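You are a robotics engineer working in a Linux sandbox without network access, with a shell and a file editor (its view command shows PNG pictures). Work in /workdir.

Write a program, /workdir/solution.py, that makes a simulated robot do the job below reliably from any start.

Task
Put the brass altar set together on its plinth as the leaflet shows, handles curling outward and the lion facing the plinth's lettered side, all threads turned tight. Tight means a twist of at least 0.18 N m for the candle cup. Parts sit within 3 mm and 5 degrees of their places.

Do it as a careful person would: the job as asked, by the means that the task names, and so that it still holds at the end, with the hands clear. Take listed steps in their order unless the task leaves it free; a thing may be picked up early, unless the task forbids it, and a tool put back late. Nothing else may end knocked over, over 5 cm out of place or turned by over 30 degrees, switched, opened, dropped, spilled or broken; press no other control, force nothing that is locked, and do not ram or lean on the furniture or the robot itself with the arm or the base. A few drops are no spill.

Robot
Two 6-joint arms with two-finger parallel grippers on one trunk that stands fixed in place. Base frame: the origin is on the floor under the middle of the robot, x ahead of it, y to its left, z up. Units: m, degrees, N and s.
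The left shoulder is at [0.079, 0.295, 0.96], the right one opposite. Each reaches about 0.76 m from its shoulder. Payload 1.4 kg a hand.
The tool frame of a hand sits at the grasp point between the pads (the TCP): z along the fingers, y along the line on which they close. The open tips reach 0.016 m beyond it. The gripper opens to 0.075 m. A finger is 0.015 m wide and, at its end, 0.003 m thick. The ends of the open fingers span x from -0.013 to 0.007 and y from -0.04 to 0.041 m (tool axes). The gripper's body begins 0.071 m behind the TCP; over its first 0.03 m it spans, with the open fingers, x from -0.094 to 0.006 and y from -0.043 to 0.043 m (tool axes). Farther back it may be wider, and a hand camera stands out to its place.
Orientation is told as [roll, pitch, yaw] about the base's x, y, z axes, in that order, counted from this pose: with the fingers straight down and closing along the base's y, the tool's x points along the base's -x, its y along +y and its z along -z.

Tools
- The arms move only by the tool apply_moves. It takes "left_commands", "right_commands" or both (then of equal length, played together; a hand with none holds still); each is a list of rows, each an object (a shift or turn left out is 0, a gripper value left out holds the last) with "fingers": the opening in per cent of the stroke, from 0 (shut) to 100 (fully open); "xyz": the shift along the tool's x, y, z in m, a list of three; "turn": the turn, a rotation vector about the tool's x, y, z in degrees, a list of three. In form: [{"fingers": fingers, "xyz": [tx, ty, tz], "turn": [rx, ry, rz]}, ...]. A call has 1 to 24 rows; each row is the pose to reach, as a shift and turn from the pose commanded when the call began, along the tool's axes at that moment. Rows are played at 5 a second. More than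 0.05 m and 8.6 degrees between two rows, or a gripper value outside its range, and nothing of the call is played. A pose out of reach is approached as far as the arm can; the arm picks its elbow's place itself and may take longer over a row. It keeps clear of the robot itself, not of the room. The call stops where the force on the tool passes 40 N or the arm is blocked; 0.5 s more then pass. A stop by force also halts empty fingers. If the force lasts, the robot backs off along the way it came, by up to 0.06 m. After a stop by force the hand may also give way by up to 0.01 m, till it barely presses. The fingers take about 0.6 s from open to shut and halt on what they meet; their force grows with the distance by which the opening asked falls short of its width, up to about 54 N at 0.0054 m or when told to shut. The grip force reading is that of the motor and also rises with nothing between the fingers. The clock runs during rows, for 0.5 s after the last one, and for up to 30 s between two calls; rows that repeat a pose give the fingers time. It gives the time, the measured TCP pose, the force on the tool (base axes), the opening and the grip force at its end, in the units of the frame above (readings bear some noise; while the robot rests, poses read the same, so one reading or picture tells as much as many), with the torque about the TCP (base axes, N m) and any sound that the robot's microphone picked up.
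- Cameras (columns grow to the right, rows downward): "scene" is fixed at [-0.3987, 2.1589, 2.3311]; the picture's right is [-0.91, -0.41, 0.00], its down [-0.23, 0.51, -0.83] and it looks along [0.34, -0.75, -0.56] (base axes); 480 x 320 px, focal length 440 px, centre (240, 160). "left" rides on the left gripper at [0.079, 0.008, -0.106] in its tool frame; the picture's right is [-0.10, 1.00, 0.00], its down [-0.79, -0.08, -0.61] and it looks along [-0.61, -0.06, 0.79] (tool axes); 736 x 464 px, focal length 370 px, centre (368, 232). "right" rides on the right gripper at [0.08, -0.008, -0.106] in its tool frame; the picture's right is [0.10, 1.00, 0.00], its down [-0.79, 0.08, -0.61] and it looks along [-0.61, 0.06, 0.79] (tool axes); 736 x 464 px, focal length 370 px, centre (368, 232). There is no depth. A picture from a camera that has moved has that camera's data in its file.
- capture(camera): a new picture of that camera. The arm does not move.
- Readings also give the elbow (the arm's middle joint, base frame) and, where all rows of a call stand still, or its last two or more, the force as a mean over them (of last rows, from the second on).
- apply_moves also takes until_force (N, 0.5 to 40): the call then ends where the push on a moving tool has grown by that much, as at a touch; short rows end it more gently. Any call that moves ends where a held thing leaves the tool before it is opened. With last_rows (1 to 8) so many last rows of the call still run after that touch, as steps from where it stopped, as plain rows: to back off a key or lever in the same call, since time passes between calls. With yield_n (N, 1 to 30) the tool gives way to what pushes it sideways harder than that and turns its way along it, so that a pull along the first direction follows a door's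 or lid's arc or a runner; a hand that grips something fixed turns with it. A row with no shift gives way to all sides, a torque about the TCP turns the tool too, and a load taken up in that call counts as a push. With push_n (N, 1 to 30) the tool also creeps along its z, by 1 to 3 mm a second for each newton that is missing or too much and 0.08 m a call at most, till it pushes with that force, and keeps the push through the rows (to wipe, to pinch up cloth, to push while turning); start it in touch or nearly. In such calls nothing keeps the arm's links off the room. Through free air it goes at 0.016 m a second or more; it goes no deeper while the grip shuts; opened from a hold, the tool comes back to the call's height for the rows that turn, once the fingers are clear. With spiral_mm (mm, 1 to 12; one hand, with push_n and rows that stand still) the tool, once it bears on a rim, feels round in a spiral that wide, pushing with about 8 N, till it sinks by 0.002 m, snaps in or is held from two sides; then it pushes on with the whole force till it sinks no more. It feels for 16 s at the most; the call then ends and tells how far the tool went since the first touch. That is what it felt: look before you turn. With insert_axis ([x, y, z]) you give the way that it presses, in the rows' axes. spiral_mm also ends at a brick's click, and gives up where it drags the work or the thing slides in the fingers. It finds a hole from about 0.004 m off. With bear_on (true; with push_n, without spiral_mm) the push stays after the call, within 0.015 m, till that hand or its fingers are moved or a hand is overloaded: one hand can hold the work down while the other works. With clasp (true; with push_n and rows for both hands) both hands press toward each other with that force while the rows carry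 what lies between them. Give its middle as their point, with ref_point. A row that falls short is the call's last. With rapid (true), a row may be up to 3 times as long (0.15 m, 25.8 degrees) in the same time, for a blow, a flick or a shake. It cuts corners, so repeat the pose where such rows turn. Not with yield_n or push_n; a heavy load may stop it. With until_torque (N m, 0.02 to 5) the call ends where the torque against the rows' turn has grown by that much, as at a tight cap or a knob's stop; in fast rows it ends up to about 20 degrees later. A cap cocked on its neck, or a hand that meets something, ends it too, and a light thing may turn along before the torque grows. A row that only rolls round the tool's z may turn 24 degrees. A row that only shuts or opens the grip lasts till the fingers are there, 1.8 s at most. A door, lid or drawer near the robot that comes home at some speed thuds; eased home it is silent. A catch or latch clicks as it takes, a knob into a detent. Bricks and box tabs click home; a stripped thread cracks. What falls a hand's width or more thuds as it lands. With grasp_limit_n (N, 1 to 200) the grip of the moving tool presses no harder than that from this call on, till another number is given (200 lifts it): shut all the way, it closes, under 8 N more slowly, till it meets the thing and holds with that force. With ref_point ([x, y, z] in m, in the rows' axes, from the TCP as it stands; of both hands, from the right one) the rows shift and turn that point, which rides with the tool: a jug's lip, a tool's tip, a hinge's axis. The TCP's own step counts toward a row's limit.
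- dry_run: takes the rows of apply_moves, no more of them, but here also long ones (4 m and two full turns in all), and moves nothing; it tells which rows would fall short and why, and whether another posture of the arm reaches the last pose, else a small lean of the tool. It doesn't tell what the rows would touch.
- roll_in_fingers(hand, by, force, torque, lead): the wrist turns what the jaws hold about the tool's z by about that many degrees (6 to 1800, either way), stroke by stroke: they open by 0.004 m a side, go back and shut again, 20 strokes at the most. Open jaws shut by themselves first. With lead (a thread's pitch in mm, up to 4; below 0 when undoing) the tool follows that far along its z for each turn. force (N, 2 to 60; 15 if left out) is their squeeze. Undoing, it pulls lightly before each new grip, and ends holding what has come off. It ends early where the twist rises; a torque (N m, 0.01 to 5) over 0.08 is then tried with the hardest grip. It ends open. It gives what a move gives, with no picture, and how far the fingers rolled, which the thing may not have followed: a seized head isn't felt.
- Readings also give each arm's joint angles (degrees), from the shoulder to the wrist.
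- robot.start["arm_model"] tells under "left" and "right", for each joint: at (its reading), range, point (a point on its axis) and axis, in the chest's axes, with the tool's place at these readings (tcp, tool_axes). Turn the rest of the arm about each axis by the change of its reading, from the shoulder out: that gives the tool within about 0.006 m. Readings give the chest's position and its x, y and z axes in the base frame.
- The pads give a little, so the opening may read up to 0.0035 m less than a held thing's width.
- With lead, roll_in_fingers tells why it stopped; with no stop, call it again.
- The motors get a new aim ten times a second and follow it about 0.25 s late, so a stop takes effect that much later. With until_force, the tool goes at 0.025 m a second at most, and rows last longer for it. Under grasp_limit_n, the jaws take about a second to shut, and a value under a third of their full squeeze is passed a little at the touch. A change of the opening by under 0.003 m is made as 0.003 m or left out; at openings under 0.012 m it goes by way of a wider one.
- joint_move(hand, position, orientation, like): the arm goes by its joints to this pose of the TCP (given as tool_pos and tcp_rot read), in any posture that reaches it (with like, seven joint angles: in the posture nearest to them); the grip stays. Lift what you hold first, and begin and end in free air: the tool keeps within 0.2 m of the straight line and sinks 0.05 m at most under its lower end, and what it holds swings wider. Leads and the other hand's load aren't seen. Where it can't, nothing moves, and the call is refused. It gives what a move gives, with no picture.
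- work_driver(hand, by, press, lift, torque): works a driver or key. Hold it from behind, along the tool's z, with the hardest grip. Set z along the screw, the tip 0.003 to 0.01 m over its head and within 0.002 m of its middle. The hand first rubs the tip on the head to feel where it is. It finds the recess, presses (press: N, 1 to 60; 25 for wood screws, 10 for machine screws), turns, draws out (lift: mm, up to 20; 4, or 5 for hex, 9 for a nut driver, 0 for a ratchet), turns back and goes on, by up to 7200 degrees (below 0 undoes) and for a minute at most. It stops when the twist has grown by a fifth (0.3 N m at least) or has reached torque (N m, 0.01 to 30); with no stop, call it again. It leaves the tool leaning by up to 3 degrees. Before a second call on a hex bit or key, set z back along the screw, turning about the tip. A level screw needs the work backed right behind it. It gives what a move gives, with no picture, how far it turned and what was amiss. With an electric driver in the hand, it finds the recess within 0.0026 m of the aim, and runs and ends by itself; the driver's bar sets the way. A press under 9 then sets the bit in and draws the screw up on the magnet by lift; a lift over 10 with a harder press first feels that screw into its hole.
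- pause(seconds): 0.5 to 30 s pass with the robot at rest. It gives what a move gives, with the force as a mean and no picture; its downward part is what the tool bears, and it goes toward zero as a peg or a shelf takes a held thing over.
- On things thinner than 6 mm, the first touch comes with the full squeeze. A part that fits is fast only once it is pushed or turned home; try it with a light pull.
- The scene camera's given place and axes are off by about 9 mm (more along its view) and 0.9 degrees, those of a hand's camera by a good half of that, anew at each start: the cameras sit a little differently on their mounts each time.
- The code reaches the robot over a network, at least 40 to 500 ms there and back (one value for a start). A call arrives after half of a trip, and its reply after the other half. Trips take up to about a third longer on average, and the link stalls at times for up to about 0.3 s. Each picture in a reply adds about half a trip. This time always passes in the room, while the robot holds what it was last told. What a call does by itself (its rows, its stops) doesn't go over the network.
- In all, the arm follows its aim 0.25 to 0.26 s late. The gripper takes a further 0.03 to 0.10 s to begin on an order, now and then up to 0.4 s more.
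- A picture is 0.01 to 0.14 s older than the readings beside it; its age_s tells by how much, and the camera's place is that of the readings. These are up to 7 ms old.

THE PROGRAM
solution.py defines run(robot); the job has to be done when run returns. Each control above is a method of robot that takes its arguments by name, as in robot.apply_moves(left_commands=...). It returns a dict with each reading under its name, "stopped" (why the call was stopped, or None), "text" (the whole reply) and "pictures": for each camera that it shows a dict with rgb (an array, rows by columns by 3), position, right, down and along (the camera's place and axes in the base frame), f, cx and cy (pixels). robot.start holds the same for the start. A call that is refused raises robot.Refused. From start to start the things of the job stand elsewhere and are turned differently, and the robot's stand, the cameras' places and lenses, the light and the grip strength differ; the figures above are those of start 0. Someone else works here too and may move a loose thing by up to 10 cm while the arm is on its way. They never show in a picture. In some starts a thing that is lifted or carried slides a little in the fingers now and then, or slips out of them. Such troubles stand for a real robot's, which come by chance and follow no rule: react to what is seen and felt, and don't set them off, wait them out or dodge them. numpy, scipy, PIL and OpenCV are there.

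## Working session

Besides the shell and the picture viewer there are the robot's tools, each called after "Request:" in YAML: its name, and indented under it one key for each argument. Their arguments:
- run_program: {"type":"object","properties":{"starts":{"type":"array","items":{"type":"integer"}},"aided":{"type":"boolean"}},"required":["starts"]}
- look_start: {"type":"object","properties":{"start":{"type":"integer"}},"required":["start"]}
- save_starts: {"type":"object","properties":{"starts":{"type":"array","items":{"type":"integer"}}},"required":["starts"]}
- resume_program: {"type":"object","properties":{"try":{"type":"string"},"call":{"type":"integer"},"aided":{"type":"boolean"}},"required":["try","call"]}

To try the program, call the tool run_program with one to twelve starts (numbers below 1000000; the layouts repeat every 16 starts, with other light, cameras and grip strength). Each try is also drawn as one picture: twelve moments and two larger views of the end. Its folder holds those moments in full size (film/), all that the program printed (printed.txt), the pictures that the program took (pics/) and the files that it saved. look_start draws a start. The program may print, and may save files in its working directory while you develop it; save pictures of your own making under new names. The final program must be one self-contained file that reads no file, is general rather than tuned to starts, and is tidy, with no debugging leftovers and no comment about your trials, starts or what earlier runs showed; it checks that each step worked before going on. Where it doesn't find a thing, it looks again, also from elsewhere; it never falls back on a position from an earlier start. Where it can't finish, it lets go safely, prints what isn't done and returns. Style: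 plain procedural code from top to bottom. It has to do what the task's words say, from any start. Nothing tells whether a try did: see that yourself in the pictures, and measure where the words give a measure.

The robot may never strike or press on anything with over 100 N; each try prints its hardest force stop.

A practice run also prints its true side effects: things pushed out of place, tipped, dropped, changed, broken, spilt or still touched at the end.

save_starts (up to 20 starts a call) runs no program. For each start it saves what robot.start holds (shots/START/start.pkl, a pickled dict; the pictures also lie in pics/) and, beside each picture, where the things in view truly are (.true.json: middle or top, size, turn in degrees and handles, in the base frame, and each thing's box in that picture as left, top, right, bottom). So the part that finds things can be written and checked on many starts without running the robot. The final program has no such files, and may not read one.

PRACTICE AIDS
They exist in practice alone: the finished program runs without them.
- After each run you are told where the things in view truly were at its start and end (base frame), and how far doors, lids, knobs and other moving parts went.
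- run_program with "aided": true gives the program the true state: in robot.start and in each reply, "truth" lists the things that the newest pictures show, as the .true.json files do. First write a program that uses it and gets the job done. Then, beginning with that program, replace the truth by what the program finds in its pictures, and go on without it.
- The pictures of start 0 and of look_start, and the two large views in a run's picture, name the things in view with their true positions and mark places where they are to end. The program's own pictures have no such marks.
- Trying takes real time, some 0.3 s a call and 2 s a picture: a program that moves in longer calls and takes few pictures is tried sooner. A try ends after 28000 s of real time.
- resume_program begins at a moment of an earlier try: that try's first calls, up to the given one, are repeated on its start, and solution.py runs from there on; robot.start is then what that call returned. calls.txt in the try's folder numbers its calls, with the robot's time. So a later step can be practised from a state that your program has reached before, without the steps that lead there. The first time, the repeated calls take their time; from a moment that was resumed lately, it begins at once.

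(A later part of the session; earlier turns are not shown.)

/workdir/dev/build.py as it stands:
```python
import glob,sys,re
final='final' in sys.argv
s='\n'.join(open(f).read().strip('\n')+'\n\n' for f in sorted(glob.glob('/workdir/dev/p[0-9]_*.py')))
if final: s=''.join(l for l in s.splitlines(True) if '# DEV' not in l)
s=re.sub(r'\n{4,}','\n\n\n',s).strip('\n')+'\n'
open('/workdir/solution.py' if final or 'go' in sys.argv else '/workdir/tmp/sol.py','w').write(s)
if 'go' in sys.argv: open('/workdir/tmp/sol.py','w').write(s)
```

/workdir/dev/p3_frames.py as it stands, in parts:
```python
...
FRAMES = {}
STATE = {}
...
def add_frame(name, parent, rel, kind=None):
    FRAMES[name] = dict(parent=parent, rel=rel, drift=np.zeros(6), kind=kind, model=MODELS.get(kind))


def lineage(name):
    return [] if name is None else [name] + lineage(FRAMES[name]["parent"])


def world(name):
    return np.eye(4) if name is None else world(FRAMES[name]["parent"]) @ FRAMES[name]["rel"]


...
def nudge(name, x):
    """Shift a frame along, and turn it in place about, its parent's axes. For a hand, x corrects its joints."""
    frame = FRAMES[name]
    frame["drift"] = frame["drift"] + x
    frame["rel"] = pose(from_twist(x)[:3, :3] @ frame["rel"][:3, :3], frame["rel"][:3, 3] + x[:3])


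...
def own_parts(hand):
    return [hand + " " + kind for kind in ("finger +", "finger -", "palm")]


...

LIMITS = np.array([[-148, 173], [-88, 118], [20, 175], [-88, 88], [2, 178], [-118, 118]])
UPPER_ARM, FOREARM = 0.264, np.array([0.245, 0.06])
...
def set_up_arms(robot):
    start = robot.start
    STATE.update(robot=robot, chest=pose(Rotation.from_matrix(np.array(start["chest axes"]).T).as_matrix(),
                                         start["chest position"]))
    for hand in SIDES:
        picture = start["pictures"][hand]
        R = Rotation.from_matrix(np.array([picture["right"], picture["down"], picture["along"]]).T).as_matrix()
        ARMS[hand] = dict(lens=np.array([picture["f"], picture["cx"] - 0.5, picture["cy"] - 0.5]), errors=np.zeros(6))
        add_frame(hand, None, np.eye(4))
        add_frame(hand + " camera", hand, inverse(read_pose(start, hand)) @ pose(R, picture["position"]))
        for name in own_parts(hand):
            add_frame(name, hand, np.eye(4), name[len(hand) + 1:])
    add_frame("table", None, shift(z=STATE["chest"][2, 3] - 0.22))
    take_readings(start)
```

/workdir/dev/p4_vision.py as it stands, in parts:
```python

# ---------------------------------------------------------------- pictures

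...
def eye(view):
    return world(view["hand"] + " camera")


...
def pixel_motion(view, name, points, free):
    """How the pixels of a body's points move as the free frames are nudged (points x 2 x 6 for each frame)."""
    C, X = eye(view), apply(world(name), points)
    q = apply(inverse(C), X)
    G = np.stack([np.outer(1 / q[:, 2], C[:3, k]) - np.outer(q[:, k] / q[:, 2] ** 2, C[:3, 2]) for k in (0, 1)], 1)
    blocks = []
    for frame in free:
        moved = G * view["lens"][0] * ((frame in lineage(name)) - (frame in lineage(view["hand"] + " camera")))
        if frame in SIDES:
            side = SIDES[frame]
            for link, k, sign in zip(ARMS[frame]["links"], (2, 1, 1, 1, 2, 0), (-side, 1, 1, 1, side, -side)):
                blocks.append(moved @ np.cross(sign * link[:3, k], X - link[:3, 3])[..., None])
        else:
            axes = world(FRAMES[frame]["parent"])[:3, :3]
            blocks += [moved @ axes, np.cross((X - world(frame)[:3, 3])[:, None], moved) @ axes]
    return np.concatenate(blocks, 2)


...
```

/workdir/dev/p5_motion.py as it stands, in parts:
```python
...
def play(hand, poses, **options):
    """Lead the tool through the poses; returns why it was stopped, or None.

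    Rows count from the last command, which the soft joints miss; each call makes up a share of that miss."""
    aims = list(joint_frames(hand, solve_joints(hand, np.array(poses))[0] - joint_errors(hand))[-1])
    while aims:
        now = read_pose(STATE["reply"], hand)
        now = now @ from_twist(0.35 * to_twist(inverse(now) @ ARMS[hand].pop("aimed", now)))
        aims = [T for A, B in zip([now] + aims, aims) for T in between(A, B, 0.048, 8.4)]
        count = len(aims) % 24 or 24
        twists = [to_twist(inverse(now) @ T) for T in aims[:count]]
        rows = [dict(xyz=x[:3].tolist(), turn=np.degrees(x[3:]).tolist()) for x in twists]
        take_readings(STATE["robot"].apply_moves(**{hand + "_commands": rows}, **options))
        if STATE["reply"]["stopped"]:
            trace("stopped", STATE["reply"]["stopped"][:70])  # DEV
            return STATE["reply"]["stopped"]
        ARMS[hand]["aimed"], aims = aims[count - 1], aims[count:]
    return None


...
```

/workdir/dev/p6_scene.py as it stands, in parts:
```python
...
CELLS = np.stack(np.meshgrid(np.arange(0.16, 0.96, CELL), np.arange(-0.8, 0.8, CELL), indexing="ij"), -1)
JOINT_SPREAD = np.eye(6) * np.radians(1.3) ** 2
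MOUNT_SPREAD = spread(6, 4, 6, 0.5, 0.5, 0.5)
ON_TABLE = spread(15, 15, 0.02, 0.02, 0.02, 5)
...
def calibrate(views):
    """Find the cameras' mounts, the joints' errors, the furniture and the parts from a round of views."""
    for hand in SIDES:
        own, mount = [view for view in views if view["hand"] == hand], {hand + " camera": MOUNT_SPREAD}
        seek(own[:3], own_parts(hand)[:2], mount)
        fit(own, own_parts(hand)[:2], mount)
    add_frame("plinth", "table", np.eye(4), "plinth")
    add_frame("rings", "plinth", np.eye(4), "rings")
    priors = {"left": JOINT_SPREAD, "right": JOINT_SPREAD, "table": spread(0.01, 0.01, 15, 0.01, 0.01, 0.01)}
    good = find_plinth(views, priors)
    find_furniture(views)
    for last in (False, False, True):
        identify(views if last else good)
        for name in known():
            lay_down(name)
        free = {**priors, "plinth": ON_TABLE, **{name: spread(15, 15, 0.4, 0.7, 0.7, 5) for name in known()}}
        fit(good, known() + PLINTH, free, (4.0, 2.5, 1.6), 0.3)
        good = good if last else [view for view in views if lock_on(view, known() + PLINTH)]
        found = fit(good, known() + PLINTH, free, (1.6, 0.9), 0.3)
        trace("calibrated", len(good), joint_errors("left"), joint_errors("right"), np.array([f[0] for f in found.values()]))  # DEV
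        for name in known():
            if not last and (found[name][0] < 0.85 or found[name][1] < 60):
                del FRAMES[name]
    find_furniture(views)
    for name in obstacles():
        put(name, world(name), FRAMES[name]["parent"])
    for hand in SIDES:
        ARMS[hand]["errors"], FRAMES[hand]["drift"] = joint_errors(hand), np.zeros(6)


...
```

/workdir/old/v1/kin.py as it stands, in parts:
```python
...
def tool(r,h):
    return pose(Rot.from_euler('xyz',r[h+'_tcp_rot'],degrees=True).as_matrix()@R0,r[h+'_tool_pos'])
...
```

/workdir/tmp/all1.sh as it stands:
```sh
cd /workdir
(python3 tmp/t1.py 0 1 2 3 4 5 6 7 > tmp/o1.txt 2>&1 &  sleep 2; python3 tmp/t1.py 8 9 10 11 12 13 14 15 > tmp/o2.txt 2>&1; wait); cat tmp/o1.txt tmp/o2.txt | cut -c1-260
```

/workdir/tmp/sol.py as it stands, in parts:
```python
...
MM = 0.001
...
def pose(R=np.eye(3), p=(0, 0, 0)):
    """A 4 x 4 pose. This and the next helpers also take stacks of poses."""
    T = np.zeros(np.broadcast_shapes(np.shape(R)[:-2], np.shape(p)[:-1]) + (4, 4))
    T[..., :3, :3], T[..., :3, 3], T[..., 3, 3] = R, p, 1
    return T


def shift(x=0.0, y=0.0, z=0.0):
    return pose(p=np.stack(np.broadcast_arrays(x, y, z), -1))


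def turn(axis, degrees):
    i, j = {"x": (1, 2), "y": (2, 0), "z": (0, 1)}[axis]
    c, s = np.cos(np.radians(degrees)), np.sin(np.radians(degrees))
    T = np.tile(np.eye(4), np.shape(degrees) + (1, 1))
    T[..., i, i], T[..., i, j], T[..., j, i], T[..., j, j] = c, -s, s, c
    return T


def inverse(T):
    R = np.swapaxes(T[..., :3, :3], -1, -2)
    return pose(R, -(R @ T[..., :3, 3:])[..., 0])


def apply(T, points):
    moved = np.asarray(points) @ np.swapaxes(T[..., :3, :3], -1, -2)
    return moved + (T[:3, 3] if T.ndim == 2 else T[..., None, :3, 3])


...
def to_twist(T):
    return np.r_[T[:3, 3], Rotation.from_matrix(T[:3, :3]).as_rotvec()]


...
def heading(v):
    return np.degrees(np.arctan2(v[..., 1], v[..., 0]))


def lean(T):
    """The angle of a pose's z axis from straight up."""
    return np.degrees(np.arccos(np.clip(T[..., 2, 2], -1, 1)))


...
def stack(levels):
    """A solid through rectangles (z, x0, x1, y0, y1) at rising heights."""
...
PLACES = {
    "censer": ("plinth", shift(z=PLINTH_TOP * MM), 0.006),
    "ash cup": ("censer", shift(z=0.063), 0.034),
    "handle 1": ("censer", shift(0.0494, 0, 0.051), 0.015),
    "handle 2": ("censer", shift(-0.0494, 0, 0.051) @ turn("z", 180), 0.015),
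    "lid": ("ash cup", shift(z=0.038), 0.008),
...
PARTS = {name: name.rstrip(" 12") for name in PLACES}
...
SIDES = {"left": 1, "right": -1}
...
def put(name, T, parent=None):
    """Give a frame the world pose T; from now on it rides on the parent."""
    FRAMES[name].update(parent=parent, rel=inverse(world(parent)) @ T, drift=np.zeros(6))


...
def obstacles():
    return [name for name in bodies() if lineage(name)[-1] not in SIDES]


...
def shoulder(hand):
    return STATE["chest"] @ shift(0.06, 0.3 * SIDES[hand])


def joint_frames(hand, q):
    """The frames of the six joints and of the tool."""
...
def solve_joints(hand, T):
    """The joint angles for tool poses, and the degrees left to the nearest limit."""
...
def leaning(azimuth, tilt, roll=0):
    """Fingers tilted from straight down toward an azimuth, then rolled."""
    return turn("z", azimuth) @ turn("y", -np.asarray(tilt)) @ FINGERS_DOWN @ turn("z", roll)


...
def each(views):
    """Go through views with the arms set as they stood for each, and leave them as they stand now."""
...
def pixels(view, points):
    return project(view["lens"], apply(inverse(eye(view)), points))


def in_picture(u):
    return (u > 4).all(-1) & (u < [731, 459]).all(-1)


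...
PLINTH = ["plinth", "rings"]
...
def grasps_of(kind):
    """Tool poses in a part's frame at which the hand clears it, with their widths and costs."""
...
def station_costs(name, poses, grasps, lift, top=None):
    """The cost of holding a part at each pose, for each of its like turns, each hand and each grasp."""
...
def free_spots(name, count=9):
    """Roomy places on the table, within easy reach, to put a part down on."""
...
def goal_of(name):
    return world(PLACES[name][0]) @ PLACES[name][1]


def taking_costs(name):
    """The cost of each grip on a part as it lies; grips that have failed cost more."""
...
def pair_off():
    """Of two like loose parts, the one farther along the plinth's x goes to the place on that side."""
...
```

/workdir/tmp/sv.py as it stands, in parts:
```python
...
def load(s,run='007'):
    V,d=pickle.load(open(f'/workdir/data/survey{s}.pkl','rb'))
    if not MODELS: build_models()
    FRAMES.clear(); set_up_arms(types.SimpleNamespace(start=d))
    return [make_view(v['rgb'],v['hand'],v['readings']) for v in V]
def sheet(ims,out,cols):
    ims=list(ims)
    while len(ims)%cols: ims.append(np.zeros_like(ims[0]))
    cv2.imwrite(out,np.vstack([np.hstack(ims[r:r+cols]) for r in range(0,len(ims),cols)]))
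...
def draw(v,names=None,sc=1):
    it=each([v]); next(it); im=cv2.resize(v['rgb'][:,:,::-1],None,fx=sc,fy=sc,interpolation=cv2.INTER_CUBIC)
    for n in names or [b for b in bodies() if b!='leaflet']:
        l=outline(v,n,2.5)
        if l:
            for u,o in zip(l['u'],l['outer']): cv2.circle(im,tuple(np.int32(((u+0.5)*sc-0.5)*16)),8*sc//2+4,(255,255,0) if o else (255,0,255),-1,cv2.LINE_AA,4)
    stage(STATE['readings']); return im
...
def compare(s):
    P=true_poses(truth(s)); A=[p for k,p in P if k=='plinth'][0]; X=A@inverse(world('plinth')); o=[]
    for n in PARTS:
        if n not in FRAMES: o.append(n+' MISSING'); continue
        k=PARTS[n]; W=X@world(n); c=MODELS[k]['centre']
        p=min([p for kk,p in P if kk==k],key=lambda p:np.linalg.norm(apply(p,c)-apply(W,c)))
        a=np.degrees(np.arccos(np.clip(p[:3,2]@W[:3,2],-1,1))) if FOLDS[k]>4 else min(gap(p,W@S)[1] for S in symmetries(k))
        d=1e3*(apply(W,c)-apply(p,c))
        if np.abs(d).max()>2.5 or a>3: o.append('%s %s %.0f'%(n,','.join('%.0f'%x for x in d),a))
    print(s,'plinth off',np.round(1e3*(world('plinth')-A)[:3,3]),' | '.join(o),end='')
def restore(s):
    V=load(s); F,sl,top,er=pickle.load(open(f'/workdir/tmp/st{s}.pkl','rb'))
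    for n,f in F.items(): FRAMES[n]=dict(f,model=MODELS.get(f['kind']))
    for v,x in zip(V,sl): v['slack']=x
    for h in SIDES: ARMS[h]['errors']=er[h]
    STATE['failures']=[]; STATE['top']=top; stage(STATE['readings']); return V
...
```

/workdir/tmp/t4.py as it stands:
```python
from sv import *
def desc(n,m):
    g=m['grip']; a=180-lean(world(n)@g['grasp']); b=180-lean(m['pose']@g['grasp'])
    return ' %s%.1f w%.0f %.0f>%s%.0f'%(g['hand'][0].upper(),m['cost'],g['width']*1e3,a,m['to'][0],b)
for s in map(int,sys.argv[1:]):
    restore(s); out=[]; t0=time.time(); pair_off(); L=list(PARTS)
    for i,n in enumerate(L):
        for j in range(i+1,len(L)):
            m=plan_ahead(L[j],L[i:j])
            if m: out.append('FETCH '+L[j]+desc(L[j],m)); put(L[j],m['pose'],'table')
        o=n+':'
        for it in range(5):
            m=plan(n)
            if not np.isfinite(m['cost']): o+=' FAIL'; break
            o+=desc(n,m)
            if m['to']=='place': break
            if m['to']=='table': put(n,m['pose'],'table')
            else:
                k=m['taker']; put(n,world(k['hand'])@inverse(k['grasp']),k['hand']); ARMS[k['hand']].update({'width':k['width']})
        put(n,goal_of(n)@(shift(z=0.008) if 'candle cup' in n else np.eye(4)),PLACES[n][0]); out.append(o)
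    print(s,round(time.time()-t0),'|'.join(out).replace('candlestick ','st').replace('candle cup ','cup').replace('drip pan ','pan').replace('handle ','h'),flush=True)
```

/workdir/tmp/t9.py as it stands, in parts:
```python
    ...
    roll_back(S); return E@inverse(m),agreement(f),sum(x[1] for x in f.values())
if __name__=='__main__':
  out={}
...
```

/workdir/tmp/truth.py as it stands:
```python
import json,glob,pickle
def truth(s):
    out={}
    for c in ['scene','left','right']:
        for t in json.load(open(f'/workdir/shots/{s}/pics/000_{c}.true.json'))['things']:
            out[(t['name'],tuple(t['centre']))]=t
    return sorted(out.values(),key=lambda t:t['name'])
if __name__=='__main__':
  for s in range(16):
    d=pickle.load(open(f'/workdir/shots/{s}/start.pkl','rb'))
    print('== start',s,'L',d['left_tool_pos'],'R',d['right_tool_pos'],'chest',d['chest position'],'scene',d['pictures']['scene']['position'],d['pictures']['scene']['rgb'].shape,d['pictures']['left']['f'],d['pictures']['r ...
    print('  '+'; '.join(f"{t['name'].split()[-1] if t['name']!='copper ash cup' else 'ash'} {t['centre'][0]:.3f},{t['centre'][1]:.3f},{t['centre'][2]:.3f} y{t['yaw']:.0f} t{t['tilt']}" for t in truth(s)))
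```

```bash
cd /workdir; cat > tmp/t10.py <<'E'
from sv import *
from scipy.optimize import least_squares
D=pickle.load(open('tmp/true_tools.pkl','rb')); rows9=[]
for s,rows in D.items():
    restore(s)
    for h in SIDES:
        R=[r for r in rows if r[0]==h and r[3]>0.7]
        home=solve_joints(h,shoulder(h)@shift(0.26,0,0)@leaning(0,0))[0]
        def res(x):
            o=[]
            for _,q,T,a,n in R:
                M=shift(*x[6:9]*MM)@joint_frames(h,q+x[:6])[-1]
                e=to_twist(inverse(M@shift(0.08,0,-0.106))@T@shift(0.08,0,-0.106)); o+=list(e*[1e3,1e3,1e3,200,200,200])
            return np.r_[o,x[:6]/[2,1,0.7,30,30,30],x[6:]/100]
        b=least_squares(res,np.zeros(9)); x=b.x
        d=(joint_frames(h,home+x[:6])[-1]-joint_frames(h,home)[-1])[:3,3]*1e3
        print(s,h[0],'rms %.1f'%(np.sqrt(np.mean(b.fun[:-9]**2))),x[:6].round(1),x[6:].round(0),'err at home',(d+x[6:]).round(1)); rows9.append(np.r_[x,d+x[6:]])
r=np.array(rows9); print(r.mean(0),r.std(0))
E
python3 tmp/t10.py
```

```text
0 l rms 0.4 [ 0.5  0.2 -0.   2.7  1.2 -2.2] [ 9. -2. -1.] err at home [-1.8  1.2  0.8]
0 r rms 0.8 [-0.4  0.2  0.  -1.9 -0.3 -0.4] [-11.   0.   3.] err at home [-3.1 -1.1  0.4]
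1 l rms 0.5 [ 0.6 -0.1 -0.2 -4.5  1.3  2.2] [-22.   3.   2.] err at home [-1.7  2.5  0.6]
1 r rms 1.3 [-0.8 -0.1 -0.4 -2.  -0.6  2.3] [-14.   0.  -1.] err at home [-3.9  0.3 -0.2]
2 l rms 0.7 [-0.9  0.  -0.1  8.4 -0.9  0.6] [31. -1. -8.] err at home [-2.5 -1.1  1. ]
2 r rms 0.7 [-0.3 -0.2 -0.1 -0.3 -0.7  2.2] [-4. -1. -3.] err at home [-2.5  1.2 -1.3]
3 l rms 0.6 [ 0.2 -0.1 -0.  -0.1  0.8  5.2] [-3.  2. -1.] err at home [-1.9 -0.1 -0.9]
3 r rms 0.9 [ 0.1  0.3 -0.1 -0.7  0.2  7. ] [-6. -4.  2.] err at home [-2.   1.4  0.8]
4 l rms 0.8 [ 0.   0.3  0.  -0.7  0.2 -0.1] [-5.  0.  0.] err at home [-2.4  0.7 -1.5]
4 r rms 0.6 [-0.2  0.3 -0.   1.5 -0.6 -1.7] [4. 0. 1.] err at home [-2.1 -0.1  1.1]
5 l rms 0.5 [ 0.7 -0.   0.   0.3  2.3 -1.8] [ 0. -3. -0.] err at home [-1.   1.3  0.4]
5 r rms 0.9 [ 0.6  0.  -0.1 -0.4  2.   4.4] [-4. -0. -1.] err at home [-1.5  0.  -1.5]
6 l rms 0.6 [ 0.3  0.3  0.  -0.5  1.2 -2.4] [-4. -2.  1.] err at home [-1.7  1.3 -0.9]
6 r rms 0.7 [0.5 0.  0.1 2.6 1.7 0.2] [ 9.  1. -1.] err at home [-2.1 -1.8  0.7]
7 l rms 0.7 [ 0.2  0.2 -0.   3.8 -0.9 -0.9] [14.  3. -3.] err at home [-1.5  0.2  0. ]
7 r rms 1.0 [ 0.   0.1 -0.   5.2  0.9 -2.3] [20.  4. -6.] err at home [-1.8  0.1 -0.9]
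8 l rms 0.6 [ 0.4 -0.1 -0.1  3.2  0.6 -1. ] [11. -0. -5.] err at home [-2.2  0.6 -1.3]
8 r rms 0.6 [ 0.1 -0.2 -0.1 -0.6  1.  -0.5] [-6.  3. -0.] err at home [-2.8 -0.   0.6]
9 l rms 0.4 [ 0.9 -0.2  0.  -0.2  3.3 -0.3] [-2. -3. -1.] err at home [-1.6  2.3 -0.5]
9 r rms 0.5 [ 0.9  0.3  0.1  1.1  2.5 -0.6] [2. 1. 0.] err at home [-2.3 -2.4 -0.1]
10 l rms 0.7 [-1.2  0.1 -0.   1.1 -4.2  1.1] [ 3.  5. -1.] err at home [-1.1 -2.6 -0.1]
10 r rms 0.7 [ 0.5 -0.5 -0.2  4.6  1.5  0.8] [16.  1. -7.] err at home [-2.3 -0.5  0.2]
11 l rms 0.4 [ 0.5 -0.2  0.   2.7  1.2  4.8] [ 9.  2. -3.] err at home [-2.4  0.  -0.5]
11 r rms 0.7 [-0.  -0.  -0.1 -0.2  1.1  0.9] [-5.  2.  0.] err at home [-3.1 -0.4  0.9]
12 l rms 0.6 [-0.8  0.2 -0.  -1.4 -2.  -1.6] [-8. -1.  1.] err at home [-1.9 -1.8 -0.8]
12 r rms 1.6 [-0.  -0.  -0.3  3.8  0.9  4.9] [12.  1. -4.] err at home [-2.4  1.9  0.6]
13 l rms 0.9 [ 0.1  0.7 -0.  -5.6  1.3 -2.9] [-25.  -7.   6.] err at home [-1.5 -1.2 -0.6]
13 r rms 1.0 [-0.3  0.4  0.   1.6  0.   0.4] [5. 1. 0.] err at home [-2.  -0.4 -0.1]
14 l rms 0.5 [ 0.2  0.1 -0.  -1.7  0.4 -4.7] [-9. -2.  0.] err at home [-1.3  1.3 -1.2]
14 r rms 0.7 [ 0.1  0.2 -0.1 -1.2  1.2 -1.2] [-7.  2.  2.] err at home [-2.1 -1.8  0.1]
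15 l rms 0.8 [-0.3  0.1  0.   1.9 -1.2 -3.2] [ 7. -1. -2.] err at home [-1.3 -0.3 -0.9]
15 r rms 0.8 [-0.2  0.1  0.   0.7  0.3 -0.4] [1. 1. 0.] err at home [-2.1 -0.8  0.4]
[ 0.06  0.08 -0.06  0.72  0.47  0.27  0.6   0.15 -0.92 -2.05  0.   -0.15] [ 0.51  0.23  0.1   2.75  1.41  2.68 11.54  2.5   2.76  0.61  1.3   0.78]
```

```bash
cd /workdir; rm tmp/exp_on; cp -r dev old/dev_019; cat tmp/t1.py; python3 - <<'E'
import re
p='/workdir/dev/p3_frames.py'; s=open(p).read()
a=s.index('LIMITS = np.array'); b=s.index('# ---------------------------------------------------------------- pictures') if '---- pictures' in s else len(s)
new='''LIMITS = np.array([[-148, 173], [-88, 118], [30, 175], [-88, 88], [2, 178], [-118, 118]])
UPPER_ARM, FOREARM = 0.264, np.array([0.245, 0.06])
HOME = np.array([0, 1, 98, 81, 90, 0])
FINGERS_DOWN = turn("y", 180)
STROKE = 0.075
ARMS = {}


def other(hand):
    return "right" if hand == "left" else "left"


def shoulder(hand):
    return STATE["chest"] @ shift(0.06, 0.3 * SIDES[hand])


def joint_frames(hand, q):
    """The frames of the six joints and of the tool."""
    side, q = SIDES[hand], np.moveaxis(q, -1, 0)
    frames = [ARMS[hand]["offset"] @ shoulder(hand) @ turn("z", -side * q[0])]
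    for link in (shift(0.02) @ turn("y", q[1]), shift(z=UPPER_ARM) @ turn("y", q[2] - 90),
                 shift(FOREARM[0], 0, FOREARM[1]) @ turn("y", q[3]), shift(0.074) @ turn("z", side * (q[4] - 90)),
                 turn("x", -side * q[5]), shift(0.1663, 0, -0.044) @ turn("y", 90)):
        frames.append(frames[-1] @ link)
    return frames


def joint_levers(hand, frames, points):
    """How points on the tool move as each joint turns (points x 3 x 6)."""
    side = SIDES[hand]
    return np.stack([np.cross(sign * T[:3, k], points - T[:3, 3])
                     for T, k, sign in zip(frames, (2, 1, 1, 1, 2, 0), (-side, 1, 1, 1, side, -side))], -1)


def joint_angles(hand, T):
    """The joint angles of an arm without errors for tool poses."""
    side, T = SIDES[hand], inverse(shoulder(hand)) @ T
    wrist = T[..., :3, 3] - 0.1663 * T[..., :3, 2] - 0.044 * T[..., :3, 0]
    swing = np.arctan2(wrist[..., 1], wrist[..., 0])
    c, s = np.cos(swing)[..., None], np.sin(swing)[..., None]
    ahead, across = c * T[..., 0, :3] + s * T[..., 1, :3], c * T[..., 1, :3] - s * T[..., 0, :3]
    yaw, pitch = np.arcsin(np.clip(across[..., 2], -1, 1)), np.arctan2(-T[..., 2, 2], ahead[..., 2])
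    out = np.hypot(wrist[..., 0], wrist[..., 1]) - 0.02 - 0.074 * np.cos(pitch)
    high = wrist[..., 2] + 0.074 * np.sin(pitch)
    a, b, c = UPPER_ARM, np.hypot(*FOREARM), np.hypot(out, high)
    raised = np.arctan2(out, high) - np.arccos(np.clip((a * a + c * c - b * b) / (2 * a * c), -1, 1))
    bent = np.arccos(np.clip((c * c - a * a - b * b) / (2 * a * b), -1, 1)) + np.arctan2(*FOREARM[::-1])
    return np.degrees(np.stack([-side * swing, raised, bent, pitch - raised - bent + np.pi / 2, np.pi / 2 + side * yaw,
                                -side * np.arctan2(across[..., 0], across[..., 1])], -1))


def solve_joints(hand, T):
    """The joint angles for tool poses, and the degrees left to the nearest limit, as read and as the arm truly is."""
    q = joint_angles(hand, inverse(ARMS[hand]["offset"]) @ T)
    both = np.array([q - joint_errors(hand), joint_angles(hand, T)])
    return q, np.minimum(both - LIMITS[:, 0], LIMITS[:, 1] - both).min((0, -1))


def leaning(azimuth, tilt, roll=0):
    """Fingers tilted from straight down toward an azimuth, then rolled."""
    return turn("z", azimuth) @ turn("y", -np.asarray(tilt)) @ FINGERS_DOWN @ turn("z", roll)


def joint_errors(hand):
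    """What calibration found for the arm, and the correction for where the hand works now."""
    return np.degrees(FRAMES[hand + " arm"]["drift"] + FRAMES[hand]["drift"])


def joints(hand):
    return ARMS[hand]["read"] + joint_errors(hand)


def stage(readings):
    """Set the hands' frames from their joint readings and openings.

    An arm's joint errors come with an offset that leaves the tool's place right at the home posture."""
    for hand, (q, opening) in readings.items():
        arm, errors = ARMS[hand], np.degrees(FRAMES[hand + " arm"]["drift"])
        tools = joint_frames(hand, np.array([HOME, HOME + errors]))[-1]
        arm.update(read=q, opening=opening, offset=pose(p=(tools[0] - tools[1])[:3, 3]))
        arm["links"] = joint_frames(hand, joints(hand))
        FRAMES[hand]["rel"] = arm["links"][-1]
        FRAMES[hand + " finger +"]["rel"] = shift(y=opening / 2)
        FRAMES[hand + " finger -"]["rel"] = shift(y=-opening / 2)


def read_pose(reply, hand):
    R = Rotation.from_euler("xyz", reply[hand + "_tcp_rot"], degrees=True).as_matrix()
    return pose(R, reply[hand + "_tool_pos"]) @ FINGERS_DOWN


def take_readings(reply):
    STATE["reply"] = reply
    STATE["readings"] = {h: (joint_angles(h, read_pose(reply, h)), reply[h + "_opening"]) for h in SIDES}
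    stage(STATE["readings"])


def set_up_arms(robot):
    start = robot.start
    STATE.update(robot=robot, chest=pose(Rotation.from_matrix(np.array(start["chest axes"]).T).as_matrix(),
                                         start["chest position"]))
    for hand in SIDES:
        picture = start["pictures"][hand]
        R = Rotation.from_matrix(np.array([picture["right"], picture["down"], picture["along"]]).T).as_matrix()
        ARMS[hand] = dict(lens=np.array([picture["f"], picture["cx"] - 0.5, picture["cy"] - 0.5]), offset=np.eye(4))
        for name in (hand, hand + " arm"):
            add_frame(name, None, np.eye(4))
        add_frame(hand + " camera", hand, inverse(read_pose(start, hand)) @ pose(R, picture["position"]))
        for name in own_parts(hand):
            add_frame(name, hand, np.eye(4), name[len(hand) + 1:])
    add_frame("table", None, shift(z=STATE["chest"][2, 3] - 0.22))
    take_readings(start)
'''
s=s[:a]+new+s[b:]
s=s.replace('For a hand, x corrects its joints.','For a hand or arm, x corrects joints.')
open(p,'w').write(s)

p='/workdir/dev/p4_vision.py'; s=open(p).read()
old=s[s.index('    for frame in free:\n        moved = G'):s.index('        else:\n            axes = world(FRAMES[frame]["parent"])')]
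s=s.replace(old,'''    for frame in free:
        link = frame.removesuffix(" arm")
        moved = G * view["lens"][0] * ((link in lineage(name)) - (link in lineage(view["hand"] + " camera")))
        if link in SIDES:
            levers = joint_levers(link, ARMS[link]["links"], X)
            if frame != link:
                home = joint_frames(link, HOME + joint_errors(link))
                levers = levers - joint_levers(link, home, home[-1][:3, 3])
            blocks.append(moved @ levers)
''')
open(p,'w').write(s)

p='/workdir/dev/p5_motion.py'; s=open(p).read()
s=s.replace('''    aims = list(joint_frames(hand, solve_joints(hand, np.array(poses))[0] - joint_errors(hand))[-1])
''','''    aims = joint_frames(hand, solve_joints(hand, np.array(poses))[0] - joint_errors(hand))[-1]
    aims = list(inverse(ARMS[hand]["offset"]) @ aims)
''')
open(p,'w').write(s)

p='/workdir/dev/p6_scene.py'; s=open(p).read()
s=s.replace('JOINT_SPREAD = np.eye(6) * np.radians(1.3) ** 2','JOINT_SPREAD = np.eye(6) * np.radians(1.3) ** 2\nARM_SPREAD = np.diag(np.radians([0.7, 0.3, 0.3, 4, 3, 4]) ** 2)')
s=s.replace('priors = {"left": JOINT_SPREAD, "right": JOINT_SPREAD, "table"','priors = {"left arm": ARM_SPREAD, "right arm": ARM_SPREAD, "table"')
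s=s.replace('''    for hand in SIDES:
        ARMS[hand]["errors"], FRAMES[hand]["drift"] = joint_errors(hand), np.zeros(6)
''','')
open(p,'w').write(s)
E
python3 -c "
import sys; sys.path.insert(0,'tmp')
from sv import *
load(0); print(joint_angles('left',shoulder('left')@shift(0.26,0,0)@leaning(0,0)))"
```

```text
from sv import *
devtools.LOG['echo']=False; devtools.LOG['f']=open('tmp/tr%s.txt'%sys.argv[1],'w')
for s in map(int,sys.argv[1:]):
    V=load(s); t=time.time(); trace('== start',s)
    try: calibrate(V)
    except Setback as e: print(s,e); continue
    compare(s); print('  ',round(time.time()-t),[np.round(world(n)[:2,3],2) for n in ('block','leaflet') if n in FRAMES],flush=True)
    pickle.dump(({n:{k:x for k,x in f.items() if k!='model'} for n,f in FRAMES.items()},[v['slack'] for v in V],STATE['top'],{h:ARMS[h]['errors'] for h in SIDES}),open(f'tmp/st{s}.pkl','wb'))
[ -0.     7.11 101.58  71.31  90.     0.  ]
```

```bash
cd /workdir; sed -i 's/HOME = np.array(\[0, 1, 98, 81, 90, 0\])/HOME = np.array([0, 7, 102, 71, 90, 0])/' dev/p3_frames.py
sed -i "s/,{h:ARMS\[h\]\['errors'\] for h in SIDES})/,0)/" tmp/t1.py; sed -i "/for h in SIDES: ARMS\[h\]\['errors'\]=er\[h\]/d" tmp/sv.py
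sed -i "s/print(s,'plinth off',np.round(1e3\*(world('plinth')-A)\[:3,3\]),/print(s,'plinth off',np.round(1e3*(world('plinth')-A)[:3,3]),round(heading(X[:,0]),1),*[joint_errors(h).round(1) for h in SIDES],/" tmp/sv.py
time bash tmp/all1.sh
```

```text
0 plinth off [ 2.  0. -1.] 0.0 [ 0.4  0.1  0.   2.7  1.2 -2.1] [-0.2  0.   0.  -1.7 -0.4 -0.3]    53 [array([0.41, 0.19]), array([0.92, 0.25])]
1 plinth off [ 2. -1. -0.] -0.0 [ 0.6 -0.  -0.1 -4.7  1.2  2.2] [-0.2 -0.2 -0.  -2.3 -0.7  2.6]    57 [array([0.4 , 0.24]), array([0.85, 0.28])]
2 plinth off [ 2. -0. -0.] 0.5 [-0.8  0.1  0.1  8.2 -1.   0.6] [-0.2  0.  -0.  -0.7 -0.6  2.2] censer -3,1,1 0 | lid -3,1,0 0 | candlestick 1 3,2,-0 0 | drip pan 2 3,-1,-0 1   65 [array([0.4 , 0.04]), array([0.89, 0.1 ])]
3 plinth off [ 2. -1. -0.] 0.0 [ 0.1  0.   0.  -0.3  0.8  5.2] [ 0.   0.3  0.  -0.7 -0.   6.8]    60 [array([0.36, 0.2 ]), array([0.87, 0.2 ])]
4 plinth off [ 2. -0. -0.] 0.4 [ 0.   0.2  0.  -0.8  0.2  0. ] [-0.3  0.1  0.   1.7 -0.7 -1.8] candlestick 2 3,-0,-0 0 | drip pan 2 3,1,-0 0   69 [array([0.36, 0.14]), array([0.88, 0.03])]
5 plinth off [ 1. -0. -0.] 0.5 [ 0.6 -0.   0.   0.3  2.2 -1.8] [ 0.5 -0.  -0.  -0.6  2.   4.3] ash cup -3,-0,-0 0 | lid -3,-2,0 2 | drip pan 1 3,-1,0 0 | drip pan 2 4,-1,-0 1 | candle cup 1 4,0,-0 1   79 [array([0.4 , 0.14]), array([0.9 , 0.11])]
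6 plinth off [2. 0. 0.] 0.0 [ 0.3  0.1  0.  -0.4  1.2 -2.4] [ 0.5 -0.2 -0.   2.9  1.6 -0. ] candle cup 2 0,-1,-0 53   53 [array([0.4, 0.2]), array([0.92, 0.09])]
7 plinth off [ 1.  0. -0.] -0.2 [ 0.2  0.2  0.   3.8 -0.9 -1. ] [ 0.   0.1  0.   5.1  0.8 -2.3]    57 [array([0.36, 0.1 ]), array([0.89, 0.03])]
8 plinth off [ 2. -0.  1.] 0.3 [ 0.3 -0.   0.   3.   0.6 -1. ] [ 0.2 -0.2 -0.  -0.6  0.9 -0.4] handle 1 -1,-1,-2 4   63 [array([0.3 , 0.24]), array([0.81, 0.24])]
9 plinth off [1. 1. 1.] 0.1 [ 0.8 -0.3 -0.  -0.1  3.1 -0.4] [ 0.9 -0.1 -0.   1.6  2.3 -0.9]    76 [array([0.36, 0.1 ]), array([0.86, 0.09])]
10 plinth off [ 1.  2. -1.] -0.0 [-1.2  0.2  0.1  1.  -4.2  1.3] [ 0.6 -0.  -0.   4.1  1.4  0.9]    57 [array([0.35, 0.2 ]), array([0.74, 0.25])]
11 plinth off [ 2.  0. -0.] -0.2 [ 0.4 -0.1  0.   2.6  1.3  4.8] [ 0.1 -0.  -0.  -0.3  1.   1.1] candlestick 2 39,-142,-0 37   53 [array([0.36, 0.2 ]), array([0.84, 0.17])]
12 plinth off [ 2. -0. -0.] 0.1 [-0.8  0.2  0.  -1.6 -1.9 -1.6] [0.  0.2 0.  3.2 0.8 5. ]    63 [array([0.3 , 0.14]), array([0.8, 0.1])]
13 plinth off [ 1.  0. -1.] -0.2 [-0.1  0.4 -0.  -5.4  1.3 -2.9] [-0.5  0.2  0.   1.7  0.   0.3]    63 [array([0.4 , 0.14]), array([0.88, 0.02])]
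14 plinth off [ 1. -0.  1.] -0.0 [ 0.2  0.1 -0.  -1.8  0.3 -4.7] [ 0.3 -0.  -0.  -1.   1.  -1.3]    62 [array([0.36, 0.24]), array([0.85, 0.22])]
15 plinth off [ 1.  1. -0.] -0.5 [-0.3  0.1  0.   1.8 -1.1 -3.1] [-0.1  0.1  0.   0.8  0.2 -0.4] censer 3,-1,0 1 | lid 3,1,0 2 | candlestick 2 -3,-1,-1 1 | drip pan 1 -3,0,-0 1   65 [array([0.35, 0.14]), array([0.77, 0.03])]
real	8m31.566s
user	16m21.908s
sys	0m4.395s
```

```bash
cd /workdir; python3 - <<'E'
import sys; sys.path.insert(0,'tmp')
from sv import *
ims=[]
for s,n in ((6,'candle cup 2'),(11,'candlestick 2')):
    V=restore(s); print([(t['name'],t['centre'],t['yaw'],t['tilt']) for t in truth(s) if PARTS[n] in t['name']],world(n)[:3,3],lean(world(n)),heading(world(n)[:,2]))
    best=[]
    for v in V:
        for w in each([v]): u=pixels(v,apply(world(n),FRAMES[n]['model']['centre']))
        if in_picture(u) and 50<u[0]<680 and 50<u[1]<410:
            im=draw(v,[n],3); x,y=np.int32(u*3); best.append(im[y-150:y+150,x-150:x+150][::-1,::-1])
    ims+=(best+[np.zeros((300,300,3),np.uint8)]*5)[:5]
sheet(ims,'tmp/m.png',5)
E
```

```text
[('candle cup', [0.447, 0.174, 0.755], 37.0, 79), ('candle cup', [0.463, 0.269, 0.755], 8.0, 78)] [0.47 0.17 0.75] 78.93989485859353 162.861782573207
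[('brass candlestick', [0.6, -0.128, 0.806], 10.0, 0)] [ 0.64 -0.27  0.74] 0.2349291958477687 144.23510746976243
```

View /workdir/tmp/m.png

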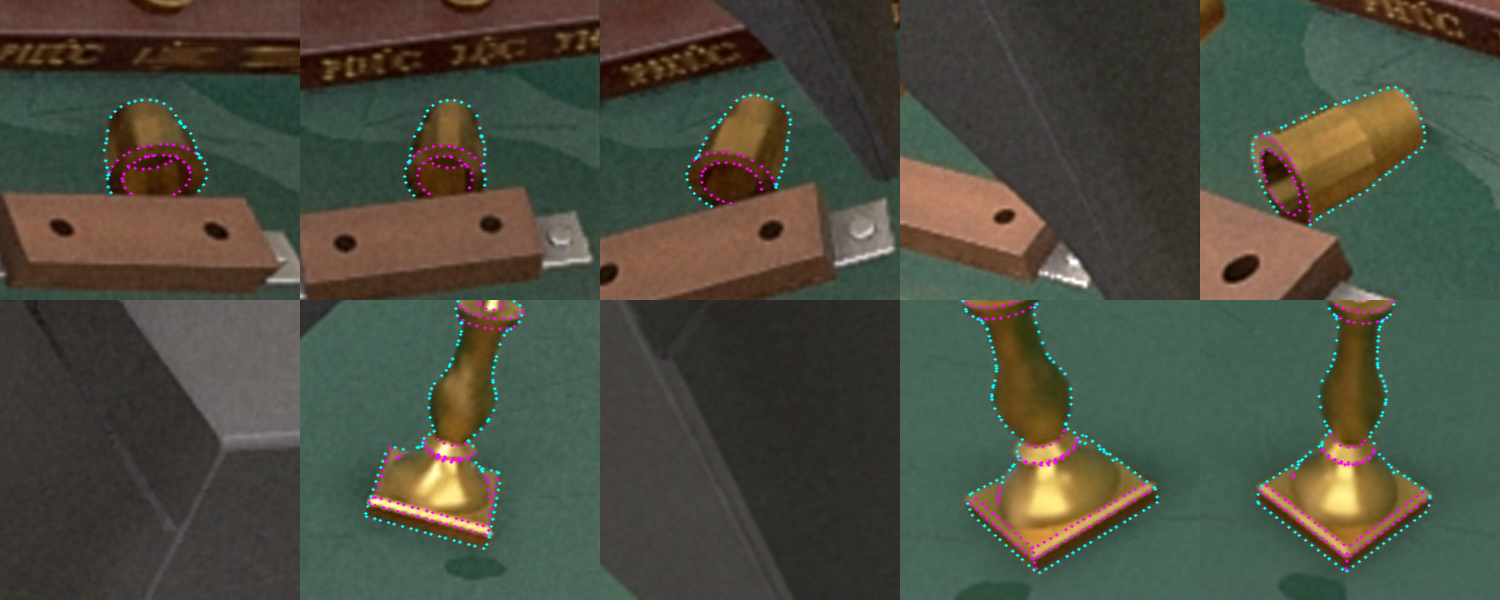

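```bash
cd /workdir; cat > tmp/all4.sh <<'E'
cd /workdir
(python3 tmp/t4.py 0 1 2 3 4 5 6 7 > tmp/o1.txt 2>&1 &  sleep 2; python3 tmp/t4.py 8 9 10 11 12 13 14 15 > tmp/o2.txt 2>&1; wait); cat tmp/o1.txt tmp/o2.txt
E
time bash tmp/all4.sh
```

```text
0 35 censer: L0.1 w57 49>p50|ash cup: L0.2 w58 40>p40|h1: L2.9 w7 1>o60 R0.2 w11 2>p64|h2: L3.7 w6 40>t40 R2.1 w11 1>p90|lid: L0.1 w20 40>p40|st1: R0.6 w25 40>p40|st2: L0.9 w25 60>p60|pan1: L0.3 w24 41>p40|pan2: L0.3 w24 30>p30|cup1: FAIL|cup2: L0.2 w30 39>p40
1 70 censer: L1.3 w57 70>t70 L0.3 w57 70>p70|ash cup: L0.2 w58 40>p40|h1: L3.0 w6 40>o70 R0.4 w11 3>p90|h2: L5.4 w6 50>t50 R3.4 w6 20>o82 L0.3 w11 5>p62|lid: L1.1 w20 10>t10 L0.1 w20 30>p30|st1: R0.6 w25 50>p50|st2: L1.8 w24 71>p70|pan1: L0.3 w24 40>p40|pan2: L0.3 w24 30>p30|cup1: L1.3 w30 31>t31 R0.2 w30 29>p50|cup2: L1.4 w30 31>t31 L0.2 w30 29>p50
2 14 censer: L0.0 w57 40>p40|ash cup: L1.4 w58 50>p50|h1: L2.3 w7 30>o41 R0.3 w14 1>p70|h2: R2.1 w7 30>o61 L0.1 w14 8>p40|lid: L0.0 w20 40>p40|st1: R0.7 w25 60>p60|st2: R1.2 w24 70>p70|pan1: R0.3 w24 31>p30|pan2: R0.8 w24 50>p50|cup1: R0.3 w30 29>p50|cup2: L1.3 w30 26>p80
3 79 FETCH cup2 L1.4 w30 31>t29|censer: L0.0 w57 39>p40|ash cup: L0.2 w58 40>p40|h1: FAIL|h2: L3.9 w6 20>t20 L2.3 w11 19>p80|lid: L0.0 w20 30>p30|st1: R0.5 w25 40>p40|st2: R2.0 w24 80>p80|pan1: R0.3 w24 41>p40|pan2: L0.3 w24 30>p30|cup1: L1.4 w30 31>t31 R0.3 w30 20>p60|cup2: L0.3 w30 39>p40
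4 18 censer: L0.3 w57 40>p40|ash cup: L0.2 w58 30>p30|h1: R2.5 w6 30>o56 L0.3 w15 1>p40|h2: R1.9 w11 11>p90|lid: L0.4 w20 20>p20|st1: R0.5 w25 40>p40|st2: L0.6 w25 50>p50|pan1: R0.4 w24 40>p40|pan2: FAIL|cup1: R0.2 w30 39>p40|cup2: L0.2 w30 39>p40
5 47 censer: L0.0 w57 40>p40|ash cup: L0.2 w58 40>p40|h1: FAIL|h2: R2.1 w7 30>o57 L0.2 w14 3>p40|lid: L0.1 w20 30>p30|st1: R0.7 w25 60>p60|st2: L1.1 w24 60>p60|pan1: R0.3 w24 40>p40|pan2: R1.5 w24 1>t0 L0.3 w24 30>p30|cup1: R0.2 w30 39>p40|cup2: R1.5 w30 50>t30 L0.0 w30 40>p40
6 44 censer: L1.0 w57 59>t60 L0.0 w57 40>p40|ash cup: L0.2 w58 40>p40|h1: L2.3 w7 29>o41 R0.3 w14 3>p70|h2: L3.6 w6 40>t40 R2.0 w11 1>p90|lid: L1.1 w20 0>t0 L0.1 w20 30>p30|st1: R0.5 w25 40>p40|st2: L1.6 w24 80>p80|pan1: R0.3 w24 41>p40|pan2: L0.3 w24 40>p40|cup1: L0.8 w30 40>p40|cup2: L0.9 w30 39>p40
7 16 censer: L0.1 w57 50>p50|ash cup: L0.3 w58 50>p50|h1: L2.3 w7 10>o44 R0.4 w14 5>p70|h2: L2.1 w11 19>p80|lid: L0.1 w20 50>p50|st1: R0.5 w25 40>p40|st2: L1.2 w24 70>p70|pan1: R0.3 w24 41>p40|pan2: L0.5 w24 50>p50|cup1: R0.4 w30 11>p80|cup2: L0.3 w30 4>p80
8 19 censer: L0.0 w57 40>p40|ash cup: L0.2 w58 40>p40|h1: L2.2 w6 20>o39 R0.1 w15 1>p50|h2: L2.4 w11 29>p76|lid: L0.7 w58 20>p20|st1: R0.5 w16 30>p30|st2: L0.6 w25 50>p50|pan1: L0.3 w24 30>p30|pan2: L0.3 w24 31>p30|cup1: L0.2 w30 29>p50|cup2: L0.8 w30 11>p80
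9 36 censer: L0.3 w57 40>p40|ash cup: L0.2 w58 40>p40|h1: L2.2 w6 30>o38 R0.0 w15 2>p40|h2: L2.3 w7 20>o54 R0.4 w14 2>p50|lid: L1.4 w58 20>p20|st1: R0.3 w16 40>p40|st2: R0.7 w25 60>p60|pan1: R0.3 w24 31>p30|pan2: R0.6 w24 50>p50|cup1: R0.2 w30 39>p40|cup2: R1.4 w30 42>t41 L0.2 w30 39>p40
10 53 FETCH cup2 R2.2 w30 33>t31|censer: L0.2 w57 30>p30|ash cup: L0.2 w58 40>p40|h1: R2.2 w7 1>o47 L0.1 w15 5>p40|h2: R2.1 w11 31>p90|lid: L0.0 w20 30>p30|st1: R0.5 w25 40>p40|st2: R1.3 w24 80>p80|pan1: R0.3 w24 41>p40|pan2: L0.3 w24 30>p30|cup1: R0.7 w30 16>p90|cup2: R0.4 w30 4>p80
11 32 censer: L1.0 w57 59>t60 L0.0 w57 40>p40|ash cup: L0.2 w58 30>p30|h1: L2.1 w7 20>o40 R0.2 w14 1>p60|h2: L3.5 w6 10>t10 R2.0 w11 21>p90|lid: L0.5 w58 30>p30|st1: R0.5 w25 40>p40|st2: L0.7 w25 60>p60|pan1: R0.3 w24 41>p40|pan2: L0.3 w24 40>p40|cup1: L0.3 w30 40>p40|cup2: L0.2 w30 39>p40
12 28 censer: L0.0 w57 40>p40|ash cup: L0.2 w58 30>p30|h1: L2.1 w7 20>o39 R0.1 w14 3>p50|h2: L2.3 w7 20>o54 R0.4 w14 3>p50|lid: L1.1 w20 40>t40 R0.1 w20 50>p50|st1: R0.1 w16 40>p40|st2: R0.7 w25 60>p60|pan1: R0.3 w24 30>p30|pan2: R1.1 w24 50>p50|cup1: R0.3 w30 19>p60|cup2: L0.6 w30 26>p60
13 42 FETCH lid L1.3 w20 50>t50|censer: L1.0 w57 50>t50 L0.0 w57 40>p40|ash cup: L0.2 w58 40>p40|h1: R2.5 w7 30>o42 L0.3 w15 6>p70|h2: R3.0 w11 19>p90|lid: R1.0 w20 60>t60 L0.0 w20 40>p40|st1: R0.5 w25 40>p40|st2: R1.3 w24 80>p80|pan1: R0.3 w24 41>p40|pan2: L0.3 w24 40>p40|cup1: R0.3 w30 39>p40|cup2: L0.3 w30 19>p60
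14 32 censer: L1.1 w57 59>t60 L0.0 w57 40>p40|ash cup: L0.2 w58 40>p40|h1: R2.3 w6 20>o56 L0.2 w15 2>p40|h2: L3.5 w6 11>t10 R2.0 w11 41>p90|lid: L1.2 w58 20>p20|st1: R0.5 w25 40>p40|st2: L0.6 w25 40>p40|pan1: L0.3 w24 31>p30|pan2: FAIL|cup1: R0.3 w30 19>p60|cup2: L0.3 w30 4>p80
15 56 FETCH h2 L4.6 w11 32>t31|FETCH cup2 L1.6 w30 33>t33|censer: L0.1 w57 49>p50|ash cup: L0.2 w58 30>p30|h1: FAIL|h2: L2.6 w11 19>p80|lid: L0.5 w58 30>p30|st1: R0.3 w16 40>p40|st2: L1.1 w25 60>p60|pan1: L0.3 w24 41>p40|pan2: L0.3 w24 30>p30|cup1: R0.3 w30 39>p40|cup2: R0.6 w30 14>p70
real	5m29.335s
user	9m33.546s
sys	0m2.007s
```

```bash
cd /workdir; cat > tmp/t14.py <<'E'
from sv import *
def topview(mark=None,sc=700):
    im=np.full((int(0.75*sc),int(1.3*sc),3),40,np.uint8)
    px=lambda p:np.int32(np.c_[(0.7-p[:,1])*sc,(0.95-p[:,0])*sc])
    cv2.fillConvexPoly(im,px(STATE['top']),(60,80,50))
    for n in sorted(obstacles(),key=lambda n:n not in PLINTH):
        col=(0,0,255) if n==mark else (60,60,120) if FRAMES[n]['model']['paint']=='wood' else (220,220,220) if n=='leaflet' else (40,190,220)
        for u in px(apply(world(n),FRAMES[n]['model']['skin'])): cv2.circle(im,tuple(map(int,u)),1,col,-1)
    return im
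def advance(s,n):
    restore(s); pair_off()
    for m in PARTS:
        if m==n: break
        put(m,goal_of(m)@(shift(z=0.005) if 'candle cup' in m else np.eye(4)),PLACES[m][0])
if __name__=='__main__':
  ims=[]
  for a in sys.argv[1:]:
    s,n=a.split(':'); s=int(s); advance(s,n); g=grasps_of(PARTS[n]); N=len(g[0])
    st=taking_costs(n).min(0); go=station_costs(n,goal_of(n)[None],g,PLACES[n][2]+0.02)[0].min(0)
    print(s,n,world(n)[:3,3],'take L/R',np.isfinite(st[:N]).sum(),np.isfinite(st[N:]).sum(),st.min(),'place L/R',np.isfinite(go[:N]).sum(),np.isfinite(go[N:]).sum(),go.min(),'spots',len(free_spots(n)))
    im=topview(n); cv2.putText(im,a,(10,30),0,0.9,(255,255,255),2); ims.append(im)
  sheet(ims,'tmp/m.png',2)
E
python3 tmp/t14.py "0:candle cup 1" "3:handle 1" "4:drip pan 2" "5:handle 1" "14:drip pan 2" "15:handle 1"
```

```text
0 candle cup 1 [0.75 0.11 0.75] take L/R 0 0 inf place L/R 14 10 2.1721884550187916e-05 spots 9
3 handle 1 [0.61 0.09 0.75] take L/R 0 0 inf place L/R 28 57 0.0322310624518586 spots 9
4 drip pan 2 [ 0.68 -0.01  0.74] take L/R 0 0 inf place L/R 35 3 0.048154187796645105 spots 9
5 handle 1 [ 0.37 -0.01  0.75] take L/R 38 70 0.2710549709032298 place L/R 29 49 0.04944372738793937 spots 9
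14 drip pan 2 [0.66 0.1  0.74] take L/R 0 0 inf place L/R 35 0 0.04836084660581805 spots 9
15 handle 1 [ 0.43 -0.08  0.75] take L/R 14 41 0.2933228672544045 place L/R 26 43 0.030000540574132848 spots 9
```

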